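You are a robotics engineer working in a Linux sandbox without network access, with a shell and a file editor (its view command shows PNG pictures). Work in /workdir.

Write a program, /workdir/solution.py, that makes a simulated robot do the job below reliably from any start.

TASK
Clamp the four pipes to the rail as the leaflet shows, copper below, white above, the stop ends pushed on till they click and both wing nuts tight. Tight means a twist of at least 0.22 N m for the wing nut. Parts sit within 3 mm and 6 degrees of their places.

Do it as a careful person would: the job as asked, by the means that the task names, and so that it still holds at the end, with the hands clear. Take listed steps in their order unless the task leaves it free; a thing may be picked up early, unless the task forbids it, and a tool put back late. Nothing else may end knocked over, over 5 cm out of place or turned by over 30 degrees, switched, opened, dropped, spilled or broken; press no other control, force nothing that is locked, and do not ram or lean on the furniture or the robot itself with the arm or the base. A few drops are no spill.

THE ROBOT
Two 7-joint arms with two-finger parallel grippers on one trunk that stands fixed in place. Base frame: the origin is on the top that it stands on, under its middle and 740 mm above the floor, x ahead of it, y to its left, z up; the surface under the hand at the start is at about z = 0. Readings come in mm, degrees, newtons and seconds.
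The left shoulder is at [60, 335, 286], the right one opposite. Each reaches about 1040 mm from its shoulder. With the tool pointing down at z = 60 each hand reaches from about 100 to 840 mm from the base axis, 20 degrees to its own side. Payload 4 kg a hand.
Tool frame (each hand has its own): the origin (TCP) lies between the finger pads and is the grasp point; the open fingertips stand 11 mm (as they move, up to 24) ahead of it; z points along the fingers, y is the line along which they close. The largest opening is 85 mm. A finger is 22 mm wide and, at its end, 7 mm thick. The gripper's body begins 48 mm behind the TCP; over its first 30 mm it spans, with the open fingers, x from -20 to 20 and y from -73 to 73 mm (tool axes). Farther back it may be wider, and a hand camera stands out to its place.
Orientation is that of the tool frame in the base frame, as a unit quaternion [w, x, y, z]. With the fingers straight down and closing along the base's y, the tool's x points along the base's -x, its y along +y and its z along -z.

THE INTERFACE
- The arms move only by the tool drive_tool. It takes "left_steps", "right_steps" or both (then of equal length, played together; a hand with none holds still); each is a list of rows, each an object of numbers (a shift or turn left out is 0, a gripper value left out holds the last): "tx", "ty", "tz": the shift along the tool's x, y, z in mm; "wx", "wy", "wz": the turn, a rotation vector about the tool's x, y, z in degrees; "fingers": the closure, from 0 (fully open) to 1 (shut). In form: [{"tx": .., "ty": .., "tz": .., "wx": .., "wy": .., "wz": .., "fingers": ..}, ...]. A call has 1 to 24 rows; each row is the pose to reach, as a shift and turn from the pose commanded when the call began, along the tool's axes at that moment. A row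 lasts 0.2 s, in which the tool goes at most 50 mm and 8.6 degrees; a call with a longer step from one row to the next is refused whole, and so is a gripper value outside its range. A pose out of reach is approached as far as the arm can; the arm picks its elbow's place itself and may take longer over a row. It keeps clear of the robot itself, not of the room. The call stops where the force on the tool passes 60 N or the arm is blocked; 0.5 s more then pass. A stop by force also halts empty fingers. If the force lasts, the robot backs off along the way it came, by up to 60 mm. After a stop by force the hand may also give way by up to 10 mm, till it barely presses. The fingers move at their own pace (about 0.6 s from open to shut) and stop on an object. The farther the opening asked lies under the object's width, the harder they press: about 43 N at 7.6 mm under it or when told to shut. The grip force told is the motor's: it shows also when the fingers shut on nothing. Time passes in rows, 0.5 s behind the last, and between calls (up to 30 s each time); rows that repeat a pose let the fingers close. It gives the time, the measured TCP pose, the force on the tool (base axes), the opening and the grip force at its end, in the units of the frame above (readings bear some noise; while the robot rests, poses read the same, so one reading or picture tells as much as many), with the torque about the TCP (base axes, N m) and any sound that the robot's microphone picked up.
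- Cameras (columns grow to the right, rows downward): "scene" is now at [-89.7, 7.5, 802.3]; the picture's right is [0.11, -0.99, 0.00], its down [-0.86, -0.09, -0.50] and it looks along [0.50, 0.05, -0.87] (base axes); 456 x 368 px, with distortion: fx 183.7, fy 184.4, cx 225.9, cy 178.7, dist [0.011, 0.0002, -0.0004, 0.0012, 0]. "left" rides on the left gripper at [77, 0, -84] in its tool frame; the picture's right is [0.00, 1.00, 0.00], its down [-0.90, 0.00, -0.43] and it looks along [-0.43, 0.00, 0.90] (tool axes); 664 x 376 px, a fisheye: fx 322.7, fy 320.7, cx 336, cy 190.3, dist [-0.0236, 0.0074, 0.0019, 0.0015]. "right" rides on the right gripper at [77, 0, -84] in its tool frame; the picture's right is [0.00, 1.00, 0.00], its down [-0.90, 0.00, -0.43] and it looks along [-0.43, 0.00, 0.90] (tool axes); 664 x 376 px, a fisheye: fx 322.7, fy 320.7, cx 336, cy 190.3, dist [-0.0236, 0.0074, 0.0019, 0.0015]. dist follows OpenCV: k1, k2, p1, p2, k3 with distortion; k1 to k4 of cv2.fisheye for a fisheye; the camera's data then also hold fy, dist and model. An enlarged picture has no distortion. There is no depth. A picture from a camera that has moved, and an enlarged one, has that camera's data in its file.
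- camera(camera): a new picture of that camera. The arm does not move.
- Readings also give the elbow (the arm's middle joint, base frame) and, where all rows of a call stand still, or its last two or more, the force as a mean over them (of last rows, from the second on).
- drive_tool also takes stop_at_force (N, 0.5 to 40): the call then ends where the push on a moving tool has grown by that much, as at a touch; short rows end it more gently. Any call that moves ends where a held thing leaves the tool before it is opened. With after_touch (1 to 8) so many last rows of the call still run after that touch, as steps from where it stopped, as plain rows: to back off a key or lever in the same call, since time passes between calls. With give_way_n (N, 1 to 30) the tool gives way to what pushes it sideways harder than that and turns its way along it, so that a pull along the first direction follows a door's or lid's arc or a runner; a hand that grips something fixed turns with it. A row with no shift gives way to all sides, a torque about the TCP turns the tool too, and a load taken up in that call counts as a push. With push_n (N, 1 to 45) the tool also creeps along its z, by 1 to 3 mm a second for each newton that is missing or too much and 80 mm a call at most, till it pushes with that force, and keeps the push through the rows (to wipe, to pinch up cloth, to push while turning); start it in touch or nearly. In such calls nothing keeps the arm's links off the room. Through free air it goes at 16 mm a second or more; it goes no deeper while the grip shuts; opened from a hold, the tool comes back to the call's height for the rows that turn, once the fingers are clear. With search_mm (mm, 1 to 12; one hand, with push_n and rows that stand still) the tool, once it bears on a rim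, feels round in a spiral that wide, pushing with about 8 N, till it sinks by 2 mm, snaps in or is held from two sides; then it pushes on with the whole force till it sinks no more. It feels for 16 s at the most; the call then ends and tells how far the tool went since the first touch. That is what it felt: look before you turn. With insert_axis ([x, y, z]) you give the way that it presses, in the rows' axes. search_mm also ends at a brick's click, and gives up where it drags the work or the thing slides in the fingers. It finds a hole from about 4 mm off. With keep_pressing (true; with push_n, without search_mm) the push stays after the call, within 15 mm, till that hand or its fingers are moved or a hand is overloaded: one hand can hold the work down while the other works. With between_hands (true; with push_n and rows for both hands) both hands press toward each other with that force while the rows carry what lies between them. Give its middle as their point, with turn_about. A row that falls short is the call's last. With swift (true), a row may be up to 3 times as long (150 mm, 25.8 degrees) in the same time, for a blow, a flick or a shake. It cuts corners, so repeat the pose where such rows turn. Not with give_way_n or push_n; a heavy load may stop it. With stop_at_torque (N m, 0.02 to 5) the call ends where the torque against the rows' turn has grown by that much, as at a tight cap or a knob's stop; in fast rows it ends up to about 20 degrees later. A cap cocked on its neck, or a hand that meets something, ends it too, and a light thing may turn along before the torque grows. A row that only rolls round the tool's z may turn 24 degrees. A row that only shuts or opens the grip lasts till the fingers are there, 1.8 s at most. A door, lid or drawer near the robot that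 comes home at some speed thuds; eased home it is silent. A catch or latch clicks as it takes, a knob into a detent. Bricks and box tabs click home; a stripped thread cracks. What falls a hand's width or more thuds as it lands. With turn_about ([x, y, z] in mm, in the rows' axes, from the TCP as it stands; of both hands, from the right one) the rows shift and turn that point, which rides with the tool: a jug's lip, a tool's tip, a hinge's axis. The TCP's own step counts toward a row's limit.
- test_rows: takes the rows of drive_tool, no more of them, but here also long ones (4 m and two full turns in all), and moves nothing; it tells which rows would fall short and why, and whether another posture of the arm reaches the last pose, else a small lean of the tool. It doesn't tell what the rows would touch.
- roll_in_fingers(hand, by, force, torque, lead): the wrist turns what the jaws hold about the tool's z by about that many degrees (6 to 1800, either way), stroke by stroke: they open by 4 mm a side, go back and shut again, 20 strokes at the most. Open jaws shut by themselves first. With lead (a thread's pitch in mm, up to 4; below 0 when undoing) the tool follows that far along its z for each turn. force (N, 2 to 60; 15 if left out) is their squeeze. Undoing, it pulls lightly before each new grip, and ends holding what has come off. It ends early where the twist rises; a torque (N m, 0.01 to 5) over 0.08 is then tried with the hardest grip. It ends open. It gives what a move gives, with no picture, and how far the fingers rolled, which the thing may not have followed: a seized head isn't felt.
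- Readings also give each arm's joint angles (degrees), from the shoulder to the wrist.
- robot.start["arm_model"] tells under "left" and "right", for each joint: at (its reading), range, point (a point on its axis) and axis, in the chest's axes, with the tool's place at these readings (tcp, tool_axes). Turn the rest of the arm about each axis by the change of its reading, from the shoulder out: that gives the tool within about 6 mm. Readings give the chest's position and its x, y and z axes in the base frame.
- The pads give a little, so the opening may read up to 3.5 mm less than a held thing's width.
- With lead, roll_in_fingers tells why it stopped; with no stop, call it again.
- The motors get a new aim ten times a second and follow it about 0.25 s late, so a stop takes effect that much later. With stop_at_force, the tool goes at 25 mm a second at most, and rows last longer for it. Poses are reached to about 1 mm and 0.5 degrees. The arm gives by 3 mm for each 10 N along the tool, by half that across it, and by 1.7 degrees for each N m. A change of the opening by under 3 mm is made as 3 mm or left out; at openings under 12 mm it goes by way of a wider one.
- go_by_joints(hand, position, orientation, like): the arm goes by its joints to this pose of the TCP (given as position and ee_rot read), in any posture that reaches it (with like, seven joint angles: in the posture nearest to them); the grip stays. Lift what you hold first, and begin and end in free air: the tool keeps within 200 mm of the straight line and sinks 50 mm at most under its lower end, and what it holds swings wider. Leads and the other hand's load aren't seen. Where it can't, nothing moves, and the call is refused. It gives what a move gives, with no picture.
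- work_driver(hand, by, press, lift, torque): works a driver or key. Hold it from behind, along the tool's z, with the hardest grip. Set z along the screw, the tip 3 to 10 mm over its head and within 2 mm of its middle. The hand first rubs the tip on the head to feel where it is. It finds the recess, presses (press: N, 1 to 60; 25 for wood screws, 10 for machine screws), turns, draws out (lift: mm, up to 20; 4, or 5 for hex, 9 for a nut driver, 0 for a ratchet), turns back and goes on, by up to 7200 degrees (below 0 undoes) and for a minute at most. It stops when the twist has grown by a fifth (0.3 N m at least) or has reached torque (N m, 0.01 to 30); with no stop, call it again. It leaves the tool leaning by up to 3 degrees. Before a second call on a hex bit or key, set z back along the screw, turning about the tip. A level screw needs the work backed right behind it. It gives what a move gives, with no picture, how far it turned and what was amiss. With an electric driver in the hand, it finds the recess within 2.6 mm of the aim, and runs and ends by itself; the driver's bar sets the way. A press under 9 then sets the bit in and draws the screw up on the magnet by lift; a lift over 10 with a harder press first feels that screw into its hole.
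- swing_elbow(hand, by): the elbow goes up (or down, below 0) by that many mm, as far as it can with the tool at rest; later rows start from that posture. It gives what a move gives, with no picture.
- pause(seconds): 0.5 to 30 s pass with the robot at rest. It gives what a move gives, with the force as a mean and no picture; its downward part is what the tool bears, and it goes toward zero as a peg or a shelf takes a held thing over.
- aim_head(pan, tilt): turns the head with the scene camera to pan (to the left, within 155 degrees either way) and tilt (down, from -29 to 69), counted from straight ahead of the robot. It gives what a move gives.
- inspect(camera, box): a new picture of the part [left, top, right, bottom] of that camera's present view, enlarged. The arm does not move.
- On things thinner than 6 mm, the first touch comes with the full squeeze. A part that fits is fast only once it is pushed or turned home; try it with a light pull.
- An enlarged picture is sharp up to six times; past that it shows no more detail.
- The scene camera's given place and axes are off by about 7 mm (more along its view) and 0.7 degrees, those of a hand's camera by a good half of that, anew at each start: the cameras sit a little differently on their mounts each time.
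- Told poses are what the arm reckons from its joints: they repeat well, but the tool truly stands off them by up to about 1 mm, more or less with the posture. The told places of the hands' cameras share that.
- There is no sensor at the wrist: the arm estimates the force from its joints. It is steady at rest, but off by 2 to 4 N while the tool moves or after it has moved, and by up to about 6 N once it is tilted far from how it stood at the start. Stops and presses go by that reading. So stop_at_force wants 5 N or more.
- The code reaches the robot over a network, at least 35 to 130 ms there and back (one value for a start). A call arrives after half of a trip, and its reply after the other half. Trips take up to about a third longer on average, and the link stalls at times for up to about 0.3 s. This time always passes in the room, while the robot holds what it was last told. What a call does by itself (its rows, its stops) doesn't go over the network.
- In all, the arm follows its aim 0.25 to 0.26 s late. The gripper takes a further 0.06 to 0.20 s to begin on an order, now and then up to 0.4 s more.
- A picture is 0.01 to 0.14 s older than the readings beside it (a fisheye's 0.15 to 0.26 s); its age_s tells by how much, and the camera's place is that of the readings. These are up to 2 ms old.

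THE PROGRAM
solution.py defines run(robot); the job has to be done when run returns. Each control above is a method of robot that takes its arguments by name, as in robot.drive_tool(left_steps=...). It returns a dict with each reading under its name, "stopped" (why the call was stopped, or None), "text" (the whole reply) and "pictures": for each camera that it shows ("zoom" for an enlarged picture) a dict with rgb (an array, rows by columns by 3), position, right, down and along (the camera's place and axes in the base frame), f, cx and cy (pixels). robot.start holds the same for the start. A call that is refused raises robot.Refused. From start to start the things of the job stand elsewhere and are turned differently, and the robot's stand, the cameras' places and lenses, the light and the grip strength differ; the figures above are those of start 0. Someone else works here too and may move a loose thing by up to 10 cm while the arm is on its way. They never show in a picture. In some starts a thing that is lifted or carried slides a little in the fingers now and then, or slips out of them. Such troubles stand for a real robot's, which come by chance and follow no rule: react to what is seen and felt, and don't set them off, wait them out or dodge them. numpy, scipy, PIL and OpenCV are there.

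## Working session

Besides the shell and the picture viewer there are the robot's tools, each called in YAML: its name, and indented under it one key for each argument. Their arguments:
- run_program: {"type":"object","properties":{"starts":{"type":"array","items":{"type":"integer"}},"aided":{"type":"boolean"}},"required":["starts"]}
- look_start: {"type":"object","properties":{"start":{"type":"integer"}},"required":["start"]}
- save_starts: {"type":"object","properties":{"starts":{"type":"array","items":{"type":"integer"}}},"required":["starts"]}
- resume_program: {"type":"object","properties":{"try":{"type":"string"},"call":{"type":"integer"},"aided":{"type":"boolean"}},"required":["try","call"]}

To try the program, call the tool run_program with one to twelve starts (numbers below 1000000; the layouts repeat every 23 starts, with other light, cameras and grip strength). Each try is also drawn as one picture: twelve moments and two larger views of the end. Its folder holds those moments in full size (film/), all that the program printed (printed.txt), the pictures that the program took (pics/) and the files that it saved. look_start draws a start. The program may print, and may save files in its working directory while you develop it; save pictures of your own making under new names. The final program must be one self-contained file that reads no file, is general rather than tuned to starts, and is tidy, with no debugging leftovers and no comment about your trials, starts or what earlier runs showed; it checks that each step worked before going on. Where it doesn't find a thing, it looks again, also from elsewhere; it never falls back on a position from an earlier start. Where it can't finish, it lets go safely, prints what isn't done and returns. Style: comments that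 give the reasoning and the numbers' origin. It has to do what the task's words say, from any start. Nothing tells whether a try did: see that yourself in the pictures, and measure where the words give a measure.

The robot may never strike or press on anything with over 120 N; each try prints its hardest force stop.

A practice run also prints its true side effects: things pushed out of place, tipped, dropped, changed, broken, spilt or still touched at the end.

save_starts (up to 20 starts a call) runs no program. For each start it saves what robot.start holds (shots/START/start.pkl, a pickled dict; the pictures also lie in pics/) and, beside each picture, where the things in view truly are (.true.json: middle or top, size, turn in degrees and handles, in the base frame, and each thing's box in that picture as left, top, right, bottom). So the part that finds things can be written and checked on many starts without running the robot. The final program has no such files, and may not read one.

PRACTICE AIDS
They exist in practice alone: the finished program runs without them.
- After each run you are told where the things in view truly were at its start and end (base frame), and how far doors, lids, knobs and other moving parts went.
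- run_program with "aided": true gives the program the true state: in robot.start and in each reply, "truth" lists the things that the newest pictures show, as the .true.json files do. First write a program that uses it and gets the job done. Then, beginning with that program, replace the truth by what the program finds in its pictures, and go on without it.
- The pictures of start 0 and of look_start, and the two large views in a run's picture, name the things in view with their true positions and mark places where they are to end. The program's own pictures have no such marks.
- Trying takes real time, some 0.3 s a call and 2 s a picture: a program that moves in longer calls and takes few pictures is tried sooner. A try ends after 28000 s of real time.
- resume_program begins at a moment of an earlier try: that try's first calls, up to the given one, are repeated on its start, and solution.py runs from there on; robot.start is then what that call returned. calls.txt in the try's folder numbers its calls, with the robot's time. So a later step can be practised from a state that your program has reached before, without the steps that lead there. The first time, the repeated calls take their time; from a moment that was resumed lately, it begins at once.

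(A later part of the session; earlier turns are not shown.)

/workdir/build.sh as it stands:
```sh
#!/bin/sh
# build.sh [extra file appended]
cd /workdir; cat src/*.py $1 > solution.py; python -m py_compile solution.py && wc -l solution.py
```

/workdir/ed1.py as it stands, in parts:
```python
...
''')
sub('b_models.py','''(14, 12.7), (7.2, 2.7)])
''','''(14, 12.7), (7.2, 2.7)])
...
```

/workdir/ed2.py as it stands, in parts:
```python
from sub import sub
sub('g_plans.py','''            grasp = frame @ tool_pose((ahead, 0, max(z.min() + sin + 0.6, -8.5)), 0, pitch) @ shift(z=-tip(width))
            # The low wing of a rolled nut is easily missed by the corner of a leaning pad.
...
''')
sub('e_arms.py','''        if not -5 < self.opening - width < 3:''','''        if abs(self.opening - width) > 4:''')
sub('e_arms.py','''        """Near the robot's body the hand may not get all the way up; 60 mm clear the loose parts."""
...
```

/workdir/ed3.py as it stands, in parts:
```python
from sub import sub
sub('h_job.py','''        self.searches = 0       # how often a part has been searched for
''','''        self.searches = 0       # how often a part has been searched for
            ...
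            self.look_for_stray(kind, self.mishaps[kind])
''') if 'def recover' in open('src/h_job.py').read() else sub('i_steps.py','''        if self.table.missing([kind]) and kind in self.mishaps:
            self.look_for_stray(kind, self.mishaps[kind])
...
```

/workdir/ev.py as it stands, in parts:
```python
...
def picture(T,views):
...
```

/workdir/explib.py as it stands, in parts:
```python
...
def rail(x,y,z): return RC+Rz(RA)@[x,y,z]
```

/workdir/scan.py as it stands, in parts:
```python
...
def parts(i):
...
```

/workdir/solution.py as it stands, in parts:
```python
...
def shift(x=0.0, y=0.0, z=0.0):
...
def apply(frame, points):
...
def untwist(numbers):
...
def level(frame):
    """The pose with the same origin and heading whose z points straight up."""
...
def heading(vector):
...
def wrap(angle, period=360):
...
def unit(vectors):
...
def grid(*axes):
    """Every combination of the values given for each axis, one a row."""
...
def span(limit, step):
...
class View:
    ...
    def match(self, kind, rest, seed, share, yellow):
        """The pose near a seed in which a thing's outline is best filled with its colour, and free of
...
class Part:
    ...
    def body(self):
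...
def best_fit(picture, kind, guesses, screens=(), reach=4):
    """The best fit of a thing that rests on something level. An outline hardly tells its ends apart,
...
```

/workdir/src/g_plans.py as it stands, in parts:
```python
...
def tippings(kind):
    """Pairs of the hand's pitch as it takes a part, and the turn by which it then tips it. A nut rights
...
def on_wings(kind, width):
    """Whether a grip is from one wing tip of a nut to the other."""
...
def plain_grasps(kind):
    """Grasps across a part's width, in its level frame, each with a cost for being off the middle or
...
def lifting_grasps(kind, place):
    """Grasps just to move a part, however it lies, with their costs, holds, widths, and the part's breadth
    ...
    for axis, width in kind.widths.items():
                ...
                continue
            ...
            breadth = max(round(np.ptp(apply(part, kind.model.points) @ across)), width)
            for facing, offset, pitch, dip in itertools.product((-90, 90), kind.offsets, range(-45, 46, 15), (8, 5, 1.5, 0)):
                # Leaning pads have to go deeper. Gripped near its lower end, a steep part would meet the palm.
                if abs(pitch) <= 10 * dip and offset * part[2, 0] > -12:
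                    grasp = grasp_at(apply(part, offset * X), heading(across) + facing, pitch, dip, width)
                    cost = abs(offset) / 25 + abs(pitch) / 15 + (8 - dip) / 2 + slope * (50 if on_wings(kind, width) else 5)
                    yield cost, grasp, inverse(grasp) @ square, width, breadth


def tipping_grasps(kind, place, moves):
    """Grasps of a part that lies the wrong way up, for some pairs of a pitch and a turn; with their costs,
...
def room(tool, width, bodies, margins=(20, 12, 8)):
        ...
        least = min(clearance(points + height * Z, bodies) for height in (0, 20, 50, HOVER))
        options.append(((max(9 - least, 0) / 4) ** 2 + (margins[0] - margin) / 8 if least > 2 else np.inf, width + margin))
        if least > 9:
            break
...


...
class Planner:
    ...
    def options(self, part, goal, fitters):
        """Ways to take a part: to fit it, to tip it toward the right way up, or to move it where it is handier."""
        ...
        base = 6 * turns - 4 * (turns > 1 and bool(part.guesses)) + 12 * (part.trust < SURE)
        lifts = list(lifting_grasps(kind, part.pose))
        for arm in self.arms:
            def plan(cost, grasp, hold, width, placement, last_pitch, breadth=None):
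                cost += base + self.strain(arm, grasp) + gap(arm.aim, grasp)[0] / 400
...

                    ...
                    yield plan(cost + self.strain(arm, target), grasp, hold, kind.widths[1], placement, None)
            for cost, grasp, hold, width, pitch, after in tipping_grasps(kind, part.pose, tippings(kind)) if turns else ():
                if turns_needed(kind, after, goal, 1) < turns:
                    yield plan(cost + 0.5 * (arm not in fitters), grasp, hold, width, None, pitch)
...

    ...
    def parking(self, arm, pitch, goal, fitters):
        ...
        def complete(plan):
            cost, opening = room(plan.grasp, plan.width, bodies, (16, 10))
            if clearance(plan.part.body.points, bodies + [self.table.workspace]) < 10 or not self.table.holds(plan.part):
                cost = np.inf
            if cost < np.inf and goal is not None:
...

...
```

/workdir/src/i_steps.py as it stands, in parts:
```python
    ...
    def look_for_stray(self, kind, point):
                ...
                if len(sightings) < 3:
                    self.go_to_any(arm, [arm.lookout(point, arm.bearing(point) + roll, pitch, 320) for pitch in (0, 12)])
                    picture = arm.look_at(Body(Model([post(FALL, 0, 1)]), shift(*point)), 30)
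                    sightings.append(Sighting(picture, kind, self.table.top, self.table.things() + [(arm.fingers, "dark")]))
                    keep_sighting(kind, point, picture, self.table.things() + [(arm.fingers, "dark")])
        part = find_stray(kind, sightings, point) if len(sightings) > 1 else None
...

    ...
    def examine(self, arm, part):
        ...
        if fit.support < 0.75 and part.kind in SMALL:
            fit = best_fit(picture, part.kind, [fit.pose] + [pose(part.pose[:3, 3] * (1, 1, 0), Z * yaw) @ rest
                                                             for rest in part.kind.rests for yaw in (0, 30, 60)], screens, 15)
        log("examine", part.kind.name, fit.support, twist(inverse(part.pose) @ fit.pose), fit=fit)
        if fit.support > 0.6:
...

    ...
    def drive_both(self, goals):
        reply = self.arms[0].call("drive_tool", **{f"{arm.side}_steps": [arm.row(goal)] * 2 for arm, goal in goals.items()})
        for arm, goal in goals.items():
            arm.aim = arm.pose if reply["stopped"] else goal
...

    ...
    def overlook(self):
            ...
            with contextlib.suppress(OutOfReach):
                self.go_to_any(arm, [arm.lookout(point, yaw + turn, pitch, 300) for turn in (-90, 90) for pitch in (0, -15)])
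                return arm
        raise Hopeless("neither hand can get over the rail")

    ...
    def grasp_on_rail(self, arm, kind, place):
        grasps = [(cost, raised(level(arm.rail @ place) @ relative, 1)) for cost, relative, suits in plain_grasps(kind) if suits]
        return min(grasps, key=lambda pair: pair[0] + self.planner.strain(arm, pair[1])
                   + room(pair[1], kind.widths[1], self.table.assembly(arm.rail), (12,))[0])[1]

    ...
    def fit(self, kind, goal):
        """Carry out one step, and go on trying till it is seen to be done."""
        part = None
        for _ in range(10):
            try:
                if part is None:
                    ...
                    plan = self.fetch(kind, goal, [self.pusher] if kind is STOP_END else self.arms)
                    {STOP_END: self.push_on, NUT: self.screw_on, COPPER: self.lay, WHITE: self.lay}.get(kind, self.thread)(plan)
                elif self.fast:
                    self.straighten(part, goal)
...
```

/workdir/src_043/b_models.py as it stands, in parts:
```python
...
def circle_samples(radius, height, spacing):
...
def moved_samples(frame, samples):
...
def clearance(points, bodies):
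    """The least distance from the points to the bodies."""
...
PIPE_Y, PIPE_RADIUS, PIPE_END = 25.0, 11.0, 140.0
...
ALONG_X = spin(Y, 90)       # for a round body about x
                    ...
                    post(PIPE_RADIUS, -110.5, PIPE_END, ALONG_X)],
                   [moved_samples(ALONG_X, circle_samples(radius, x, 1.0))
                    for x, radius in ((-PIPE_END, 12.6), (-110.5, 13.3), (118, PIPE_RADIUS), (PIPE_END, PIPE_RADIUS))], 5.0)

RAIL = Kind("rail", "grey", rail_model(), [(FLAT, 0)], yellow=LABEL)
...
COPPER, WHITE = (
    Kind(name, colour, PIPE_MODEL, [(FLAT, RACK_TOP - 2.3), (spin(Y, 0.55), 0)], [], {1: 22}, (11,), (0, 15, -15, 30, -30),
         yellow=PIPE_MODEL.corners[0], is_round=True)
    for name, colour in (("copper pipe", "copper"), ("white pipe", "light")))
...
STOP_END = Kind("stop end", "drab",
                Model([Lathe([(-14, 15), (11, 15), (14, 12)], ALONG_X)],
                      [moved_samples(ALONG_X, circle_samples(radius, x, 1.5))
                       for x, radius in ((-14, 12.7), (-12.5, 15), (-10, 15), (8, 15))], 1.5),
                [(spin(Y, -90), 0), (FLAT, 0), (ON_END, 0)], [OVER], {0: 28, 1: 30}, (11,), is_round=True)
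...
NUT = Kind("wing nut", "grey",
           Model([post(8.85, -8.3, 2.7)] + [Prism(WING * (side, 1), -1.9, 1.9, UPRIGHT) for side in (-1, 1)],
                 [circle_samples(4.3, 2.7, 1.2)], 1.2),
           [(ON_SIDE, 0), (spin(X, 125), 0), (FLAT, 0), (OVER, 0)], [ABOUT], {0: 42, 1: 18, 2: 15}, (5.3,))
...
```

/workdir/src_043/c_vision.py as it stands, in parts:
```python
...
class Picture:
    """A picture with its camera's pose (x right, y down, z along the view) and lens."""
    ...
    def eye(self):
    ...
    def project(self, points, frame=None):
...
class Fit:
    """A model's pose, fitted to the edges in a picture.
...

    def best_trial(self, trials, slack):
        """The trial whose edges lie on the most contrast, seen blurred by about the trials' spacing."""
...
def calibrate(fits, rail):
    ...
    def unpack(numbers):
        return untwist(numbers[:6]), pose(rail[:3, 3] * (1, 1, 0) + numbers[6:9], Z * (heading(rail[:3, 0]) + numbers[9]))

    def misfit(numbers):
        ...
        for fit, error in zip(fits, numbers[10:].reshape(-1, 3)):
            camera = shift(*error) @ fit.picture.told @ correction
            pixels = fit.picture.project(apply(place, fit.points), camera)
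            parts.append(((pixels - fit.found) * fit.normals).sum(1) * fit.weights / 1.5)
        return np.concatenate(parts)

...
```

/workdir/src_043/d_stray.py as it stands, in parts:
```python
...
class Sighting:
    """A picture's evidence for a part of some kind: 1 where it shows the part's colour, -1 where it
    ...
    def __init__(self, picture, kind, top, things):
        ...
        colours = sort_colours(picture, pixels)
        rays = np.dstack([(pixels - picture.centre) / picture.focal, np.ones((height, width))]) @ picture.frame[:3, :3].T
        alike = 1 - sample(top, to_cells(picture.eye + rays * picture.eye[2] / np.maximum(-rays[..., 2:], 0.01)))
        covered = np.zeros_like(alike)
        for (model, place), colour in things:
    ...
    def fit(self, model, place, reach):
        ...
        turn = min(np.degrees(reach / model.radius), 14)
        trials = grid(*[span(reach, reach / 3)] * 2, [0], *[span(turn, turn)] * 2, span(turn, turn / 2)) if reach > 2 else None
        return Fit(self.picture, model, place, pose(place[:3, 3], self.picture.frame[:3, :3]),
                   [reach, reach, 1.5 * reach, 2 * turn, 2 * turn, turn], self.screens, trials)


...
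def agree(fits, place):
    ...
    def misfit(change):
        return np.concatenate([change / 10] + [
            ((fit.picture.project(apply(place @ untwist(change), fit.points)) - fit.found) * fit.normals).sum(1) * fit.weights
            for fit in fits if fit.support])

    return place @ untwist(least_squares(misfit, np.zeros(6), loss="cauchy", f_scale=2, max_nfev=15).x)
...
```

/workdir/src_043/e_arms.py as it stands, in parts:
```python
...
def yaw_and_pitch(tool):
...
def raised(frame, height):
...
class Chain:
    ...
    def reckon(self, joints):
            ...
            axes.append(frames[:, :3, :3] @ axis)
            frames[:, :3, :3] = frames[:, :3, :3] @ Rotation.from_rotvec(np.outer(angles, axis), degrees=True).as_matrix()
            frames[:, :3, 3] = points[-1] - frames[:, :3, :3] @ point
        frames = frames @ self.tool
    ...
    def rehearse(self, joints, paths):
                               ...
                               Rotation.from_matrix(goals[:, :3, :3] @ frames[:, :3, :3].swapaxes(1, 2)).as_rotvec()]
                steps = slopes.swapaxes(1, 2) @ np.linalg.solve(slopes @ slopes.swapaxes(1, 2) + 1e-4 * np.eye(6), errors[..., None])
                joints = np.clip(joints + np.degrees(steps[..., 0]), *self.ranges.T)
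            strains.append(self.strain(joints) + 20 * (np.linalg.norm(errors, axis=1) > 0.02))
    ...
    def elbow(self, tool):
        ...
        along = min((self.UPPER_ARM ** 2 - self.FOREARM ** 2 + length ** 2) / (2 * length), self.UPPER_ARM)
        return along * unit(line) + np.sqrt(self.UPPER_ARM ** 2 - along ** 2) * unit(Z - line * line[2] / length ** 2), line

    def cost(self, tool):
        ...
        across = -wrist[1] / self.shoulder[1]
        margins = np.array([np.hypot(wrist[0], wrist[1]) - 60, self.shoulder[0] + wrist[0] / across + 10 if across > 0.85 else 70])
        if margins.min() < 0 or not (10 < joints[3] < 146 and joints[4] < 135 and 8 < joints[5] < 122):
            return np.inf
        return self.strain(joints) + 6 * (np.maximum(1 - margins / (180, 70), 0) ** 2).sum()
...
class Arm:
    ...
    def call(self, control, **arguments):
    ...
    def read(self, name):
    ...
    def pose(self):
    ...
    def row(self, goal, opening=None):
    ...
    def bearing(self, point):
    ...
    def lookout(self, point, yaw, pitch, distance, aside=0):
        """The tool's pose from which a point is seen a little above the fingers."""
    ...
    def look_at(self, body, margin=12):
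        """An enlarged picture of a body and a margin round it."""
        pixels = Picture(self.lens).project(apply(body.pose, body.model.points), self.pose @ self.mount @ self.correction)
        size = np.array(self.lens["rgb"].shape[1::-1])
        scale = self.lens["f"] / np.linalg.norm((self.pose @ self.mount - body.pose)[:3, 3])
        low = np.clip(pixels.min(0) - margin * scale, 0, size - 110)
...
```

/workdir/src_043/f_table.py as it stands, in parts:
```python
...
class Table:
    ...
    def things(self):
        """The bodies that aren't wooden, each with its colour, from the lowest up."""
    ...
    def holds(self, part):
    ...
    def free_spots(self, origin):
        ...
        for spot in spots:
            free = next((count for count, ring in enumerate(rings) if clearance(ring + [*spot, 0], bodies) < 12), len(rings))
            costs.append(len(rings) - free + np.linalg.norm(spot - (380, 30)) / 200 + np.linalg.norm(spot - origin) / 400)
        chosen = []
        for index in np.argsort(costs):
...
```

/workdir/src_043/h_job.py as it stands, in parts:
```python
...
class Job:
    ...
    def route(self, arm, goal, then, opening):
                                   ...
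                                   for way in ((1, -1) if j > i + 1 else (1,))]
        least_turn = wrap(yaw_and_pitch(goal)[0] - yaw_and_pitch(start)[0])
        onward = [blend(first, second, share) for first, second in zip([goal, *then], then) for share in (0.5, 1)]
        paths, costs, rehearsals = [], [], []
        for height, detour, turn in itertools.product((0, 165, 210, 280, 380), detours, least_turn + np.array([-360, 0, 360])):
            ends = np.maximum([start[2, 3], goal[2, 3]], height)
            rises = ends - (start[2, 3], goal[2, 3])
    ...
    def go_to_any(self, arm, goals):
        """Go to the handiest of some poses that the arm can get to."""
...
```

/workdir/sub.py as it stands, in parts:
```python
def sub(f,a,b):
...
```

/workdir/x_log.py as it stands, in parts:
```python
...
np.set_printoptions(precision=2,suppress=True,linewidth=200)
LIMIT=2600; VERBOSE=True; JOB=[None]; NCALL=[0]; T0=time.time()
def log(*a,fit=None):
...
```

```bash
cd /workdir && python - <<'E'
from sub import sub
sub('b_models.py','''                   [moved_samples(ALONG_X, circle_samples(radius, x, 1.0))
                    for x, radius in ((-PIPE_END, 12.6), (-110.5, 13.3), (118, PIPE_RADIUS), (PIPE_END, PIPE_RADIUS))], 5.0)
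''','''                   [moved_samples(ALONG_X, circle_samples(radius, x, 1.0)) for x, radius in
                    ((-PIPE_END, 12.6), (-110.5, 13.3), (118, PIPE_RADIUS), (PIPE_END, PIPE_RADIUS))], 5.0)
''')
sub('b_models.py','''[], {1: 22}, (11,), (0, 15, -15, 30, -30),
         yellow=''','''[], {1: 22}, (11,),
         (0, 15, -15, 30, -30), yellow=''')
sub('c_vision.py','''        return untwist(numbers[:6]), pose(rail[:3, 3] * (1, 1, 0) + numbers[6:9], Z * (heading(rail[:3, 0]) + numbers[9]))
''','''        place = pose(rail[:3, 3] * (1, 1, 0) + numbers[6:9], Z * (heading(rail[:3, 0]) + numbers[9]))
        return untwist(numbers[:6]), place
''')
sub('d_stray.py','''        rays = np.dstack([(pixels - picture.centre) / picture.focal, np.ones((height, width))]) @ picture.frame[:3, :3].T
''','''        rays = np.dstack([(pixels - picture.centre) / picture.focal, np.ones((height, width))])
        rays = rays @ picture.frame[:3, :3].T
''')
sub('d_stray.py','''        trials = grid(*[span(reach, reach / 3)] * 2, [0], *[span(turn, turn)] * 2, span(turn, turn / 2)) if reach > 2 else None
        return Fit(self.picture, model, place, pose(place[:3, 3], self.picture.frame[:3, :3]),
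                   [reach, reach, 1.5 * reach, 2 * turn, 2 * turn, turn], self.screens, trials)
''','''        trials = grid(*[span(reach, reach / 3)] * 2, [0], *[span(turn, turn)] * 2, span(turn, turn / 2))
        return Fit(self.picture, model, place, pose(place[:3, 3], self.picture.frame[:3, :3]),
                   [reach, reach, 1.5 * reach, 2 * turn, 2 * turn, turn], self.screens, trials if reach > 2 else None)
''')
sub('d_stray.py','''        return np.concatenate([change / 10] + [
            ((fit.picture.project(apply(place @ untwist(change), fit.points)) - fit.found) * fit.normals).sum(1) * fit.weights
            for fit in fits if fit.support])
''','''        return np.concatenate([change / 10] + [fit.misfit(place @ untwist(change)) for fit in fits if fit.support])
''')
sub('c_vision.py','''    def best_trial(self, trials, slack):''','''    def misfit(self, place, camera=None):
        """By how many pixels the model's edges miss those that were found, if it is in another place."""
        pixels = self.picture.project(apply(place, self.points), camera)
        return ((pixels - self.found) * self.normals).sum(1) * self.weights

    def best_trial(self, trials, slack):''')
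sub('c_vision.py','''            camera = shift(*error) @ fit.picture.told @ correction
            pixels = fit.picture.project(apply(place, fit.points), camera)
            parts.append(((pixels - fit.found) * fit.normals).sum(1) * fit.weights / 1.5)
''','''            parts.append(fit.misfit(place, shift(*error) @ fit.picture.told @ correction) / 1.5)
''')
sub('e_arms.py','''            frames[:, :3, :3] = frames[:, :3, :3] @ Rotation.from_rotvec(np.outer(angles, axis), degrees=True).as_matrix()
''','''            turns = Rotation.from_rotvec(np.outer(angles, axis), degrees=True).as_matrix()
            frames[:, :3, :3] = frames[:, :3, :3] @ turns
''')
sub('e_arms.py','''                steps = slopes.swapaxes(1, 2) @ np.linalg.solve(slopes @ slopes.swapaxes(1, 2) + 1e-4 * np.eye(6), errors[..., None])
''','''                damped = slopes @ slopes.swapaxes(1, 2) + 1e-4 * np.eye(6)
                steps = slopes.swapaxes(1, 2) @ np.linalg.solve(damped, errors[..., None])
''')
sub('e_arms.py','''        return along * unit(line) + np.sqrt(self.UPPER_ARM ** 2 - along ** 2) * unit(Z - line * line[2] / length ** 2), line
''','''        upward = unit(Z - line * line[2] / length ** 2)
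        return along * unit(line) + np.sqrt(self.UPPER_ARM ** 2 - along ** 2) * upward, line
''')
sub('e_arms.py','''        margins = np.array([np.hypot(wrist[0], wrist[1]) - 60, self.shoulder[0] + wrist[0] / across + 10 if across > 0.85 else 70])
''','''        margins = np.array([np.hypot(wrist[0], wrist[1]) - 60,
                            self.shoulder[0] + wrist[0] / across + 10 if across > 0.85 else 70])
''')
sub('e_arms.py','''        pixels = Picture(self.lens).project(apply(body.pose, body.model.points), self.pose @ self.mount @ self.correction)
''','''        camera = self.pose @ self.mount @ self.correction
        pixels = Picture(self.lens).project(apply(body.pose, body.model.points), camera)
''')
sub('e_arms.py','''np.linalg.norm((self.pose @ self.mount - body.pose)[:3, 3])''','''np.linalg.norm((camera - body.pose)[:3, 3])''')
sub('f_table.py','''            free = next((count for count, ring in enumerate(rings) if clearance(ring + [*spot, 0], bodies) < 12), len(rings))
            costs.append(len(rings) - free + np.linalg.norm(spot - (380, 30)) / 200 + np.linalg.norm(spot - origin) / 400)
''','''            crowding = next((len(rings) - count for count, ring in enumerate(rings)
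                             if clearance(ring + [*spot, 0], bodies) < 12), 0)
            costs.append(crowding + np.linalg.norm(spot - (380, 30)) / 200 + np.linalg.norm(spot - origin) / 400)
''')
sub('g_plans.py','''            for facing, offset, pitch, dip in itertools.product((-90, 90), kind.offsets, range(-45, 46, 15), (8, 5, 1.5, 0)):
''','''            tilt_cost = slope * (50 if on_wings(kind, width) else 5)
            for facing, offset, pitch, dip in itertools.product(
                    (-90, 90), kind.offsets, range(-45, 46, 15), (8, 5, 1.5, 0)):
''')
sub('g_plans.py','''(8 - dip) / 2 + slope * (50 if on_wings(kind, width) else 5)''','''(8 - dip) / 2 + tilt_cost''')
sub('g_plans.py','''        options.append(((max(9 - least, 0) / 4) ** 2 + (margins[0] - margin) / 8 if least > 2 else np.inf, width + margin))
''','''        cost = (max(9 - least, 0) / 4) ** 2 + (margins[0] - margin) / 8
        options.append((cost if least > 2 else np.inf, width + margin))
''')
sub('g_plans.py','''        lifts = list(lifting_grasps(kind, part.pose))
''','''        lifts = list(lifting_grasps(kind, part.pose))
        tips = list(tipping_grasps(kind, part.pose, tippings(kind))) if turns else []
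''')
sub('g_plans.py','''in tipping_grasps(kind, part.pose, tippings(kind)) if turns else ():
''','''in tips:
''')
sub('g_plans.py','''            if clearance(plan.part.body.points, bodies + [self.table.workspace]) < 10 or not self.table.holds(plan.part):
''','''            cramped = clearance(plan.part.body.points, bodies + [self.table.workspace]) < 10
            if cramped or not self.table.holds(plan.part):
''')
sub('h_job.py','''        for height, detour, turn in itertools.product((0, 165, 210, 280, 380), detours, least_turn + np.array([-360, 0, 360])):
''','''        for height, detour, turn in itertools.product((0, 165, 210, 280, 380), detours, turns):
''')
sub('h_job.py','''        least_turn = wrap(yaw_and_pitch(goal)[0] - yaw_and_pitch(start)[0])
''','''        turns = wrap(yaw_and_pitch(goal)[0] - yaw_and_pitch(start)[0]) + np.array([-360, 0, 360])
''')
sub('i_steps.py','''                    self.go_to_any(arm, [arm.lookout(point, arm.bearing(point) + roll, pitch, 320) for pitch in (0, 12)])
''','''                    yaw = arm.bearing(point) + roll
                    self.go_to_any(arm, [arm.lookout(point, yaw, pitch, 320) for pitch in (0, 12)])
''')
sub('i_steps.py','''                    sightings.append(Sighting(picture, kind, self.table.top, self.table.things() + [(arm.fingers, "dark")]))
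''','''                    things = self.table.things() + [(arm.fingers, "dark")]
                    sightings.append(Sighting(picture, kind, self.table.top, things))
''')
sub('i_steps.py','''            fit = best_fit(picture, part.kind, [fit.pose] + [pose(part.pose[:3, 3] * (1, 1, 0), Z * yaw) @ rest
                                                             for rest in part.kind.rests for yaw in (0, 30, 60)], screens, 15)
''','''            guesses = [pose(part.pose[:3, 3] * (1, 1, 0), Z * yaw) @ rest
                       for rest in part.kind.rests for yaw in (0, 30, 60)]
            fit = best_fit(picture, part.kind, [fit.pose] + guesses, screens, 15)
''')
sub('i_steps.py','''        reply = self.arms[0].call("drive_tool", **{f"{arm.side}_steps": [arm.row(goal)] * 2 for arm, goal in goals.items()})
''','''        steps = {f"{arm.side}_steps": [arm.row(goal)] * 2 for arm, goal in goals.items()}
        reply = self.arms[0].call("drive_tool", **steps)
''')
sub('i_steps.py','''                self.go_to_any(arm, [arm.lookout(point, yaw + turn, pitch, 300) for turn in (-90, 90) for pitch in (0, -15)])
''','''                self.go_to_any(arm, [arm.lookout(point, yaw + turn, pitch, 300)
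                                     for turn in (-90, 90) for pitch in (0, -15)])
''')
sub('i_steps.py','''        grasps = [(cost, raised(level(arm.rail @ place) @ relative, 1)) for cost, relative, suits in plain_grasps(kind) if suits]
''','''        grasps = [(cost, raised(level(arm.rail @ place) @ relative, 1))
                  for cost, relative, suits in plain_grasps(kind) if suits]
''')
sub('i_steps.py','''                    {STOP_END: self.push_on, NUT: self.screw_on, COPPER: self.lay, WHITE: self.lay}.get(kind, self.thread)(plan)
''','''                    ways.get(kind, self.thread)(plan)
''')
sub('i_steps.py','''        part = None
        for _ in range(10):
''','''        part, ways = None, {STOP_END: self.push_on, NUT: self.screw_on, COPPER: self.lay, WHITE: self.lay}
        for _ in range(10):
''')
E
cat > final.py <<'E'
# final.py : build solution.py without the logging
import glob,re,ast,collections
text=''.join(open(f).read() for f in sorted(glob.glob('/workdir/src/*.py')))
text=''.join(l for l in text.splitlines(True) if not re.match(r'\s*(log|keep_sighting)\(',l))
open('/workdir/solution.py','w').write(text)
tree=ast.parse(text)
for i,l in enumerate(text.splitlines(),1):
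    if len(l)>120 or l!=l.rstrip(): print('LONG',i,l)
used=collections.Counter(n.id for n in ast.walk(tree) if isinstance(n,ast.Name) and isinstance(n.ctx,ast.Load))
used+=collections.Counter(n.attr for n in ast.walk(tree) if isinstance(n,ast.Attribute) and isinstance(n.ctx,ast.Load))
for n in ast.walk(tree):
    name=n.name if isinstance(n,(ast.FunctionDef,ast.ClassDef)) else n.id if isinstance(n,ast.Name) and isinstance(n.ctx,ast.Store) else n.attr if isinstance(n,ast.Attribute) and isinstance(n.ctx,ast.Store) else (n.asname or n.name) if isinstance(n,ast.alias) else n.arg if isinstance(n,ast.arg) else None
    if name and not used[name] and name not in('_','run','__init__'): print('UNUSED',name,getattr(n,'lineno',''))
for f in ast.walk(tree):
    if isinstance(f,ast.FunctionDef):
        ld={n.id for n in ast.walk(f) if isinstance(n,ast.Name) and isinstance(n.ctx,ast.Load)}
        for n in ast.walk(f):
            nm=n.id if isinstance(n,ast.Name) and isinstance(n.ctx,ast.Store) else n.arg if isinstance(n,ast.arg) else None
            if nm and nm not in ld and nm not in('_','self'): print('LOCAL',f.name,nm)
import builtins
defined={n.id for n in ast.walk(tree) if isinstance(n,ast.Name) and isinstance(n.ctx,ast.Store)}|{n.name for n in ast.walk(tree) if isinstance(n,(ast.FunctionDef,ast.ClassDef))}|{n.asname or n.name for n in ast.walk(tree) if isinstance(n,ast.alias)}|{n.arg for n in ast.walk(tree) if isinstance(n,ast.arg)}|set(dir(builtins))|{n.name for n in ast.walk(tree) if isinstance(n,ast.ExceptHandler)}
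print('UNDEFINED',{n.id for n in ast.walk(tree) if isinstance(n,ast.Name)}-defined, len(text.splitlines()),'lines')
E
python final.py; python -c "import solution"; cat st.py | head -40
```

```text
LOCAL edges eye
UNDEFINED set() 2256 lines
# offline job from a saved state: job=offline('035_start14',15)
exec(open('/workdir/dev.py').read())
_x=open('/workdir/x_log.py').read()
exec(_x[_x.index('KINDS='):_x.index('STATE=None')]); NCALL=[0]
class Fake:
    class Refused(Exception): pass
def offline(run,i):
    r=Fake(); r.start=pickle.load(open(f"/workdir/shots/{int(run.split('start')[1])%23}/start.pkl",'rb'))
    return restore(r,pickle.load(open(f'/workdir/runs/{run}/state_{i:02d}.pkl','rb')))
```

```bash
cd /workdir && ./build.sh x_log.py && sed -i 's/LIMIT=2600/LIMIT=3600/' x_log.py && ./build.sh x_log.py; df -h /workdir | tail -1
```

```text
2350 solution.py
2350 solution.py
/dev/vda        252G  9.4G   72G  12% /
```

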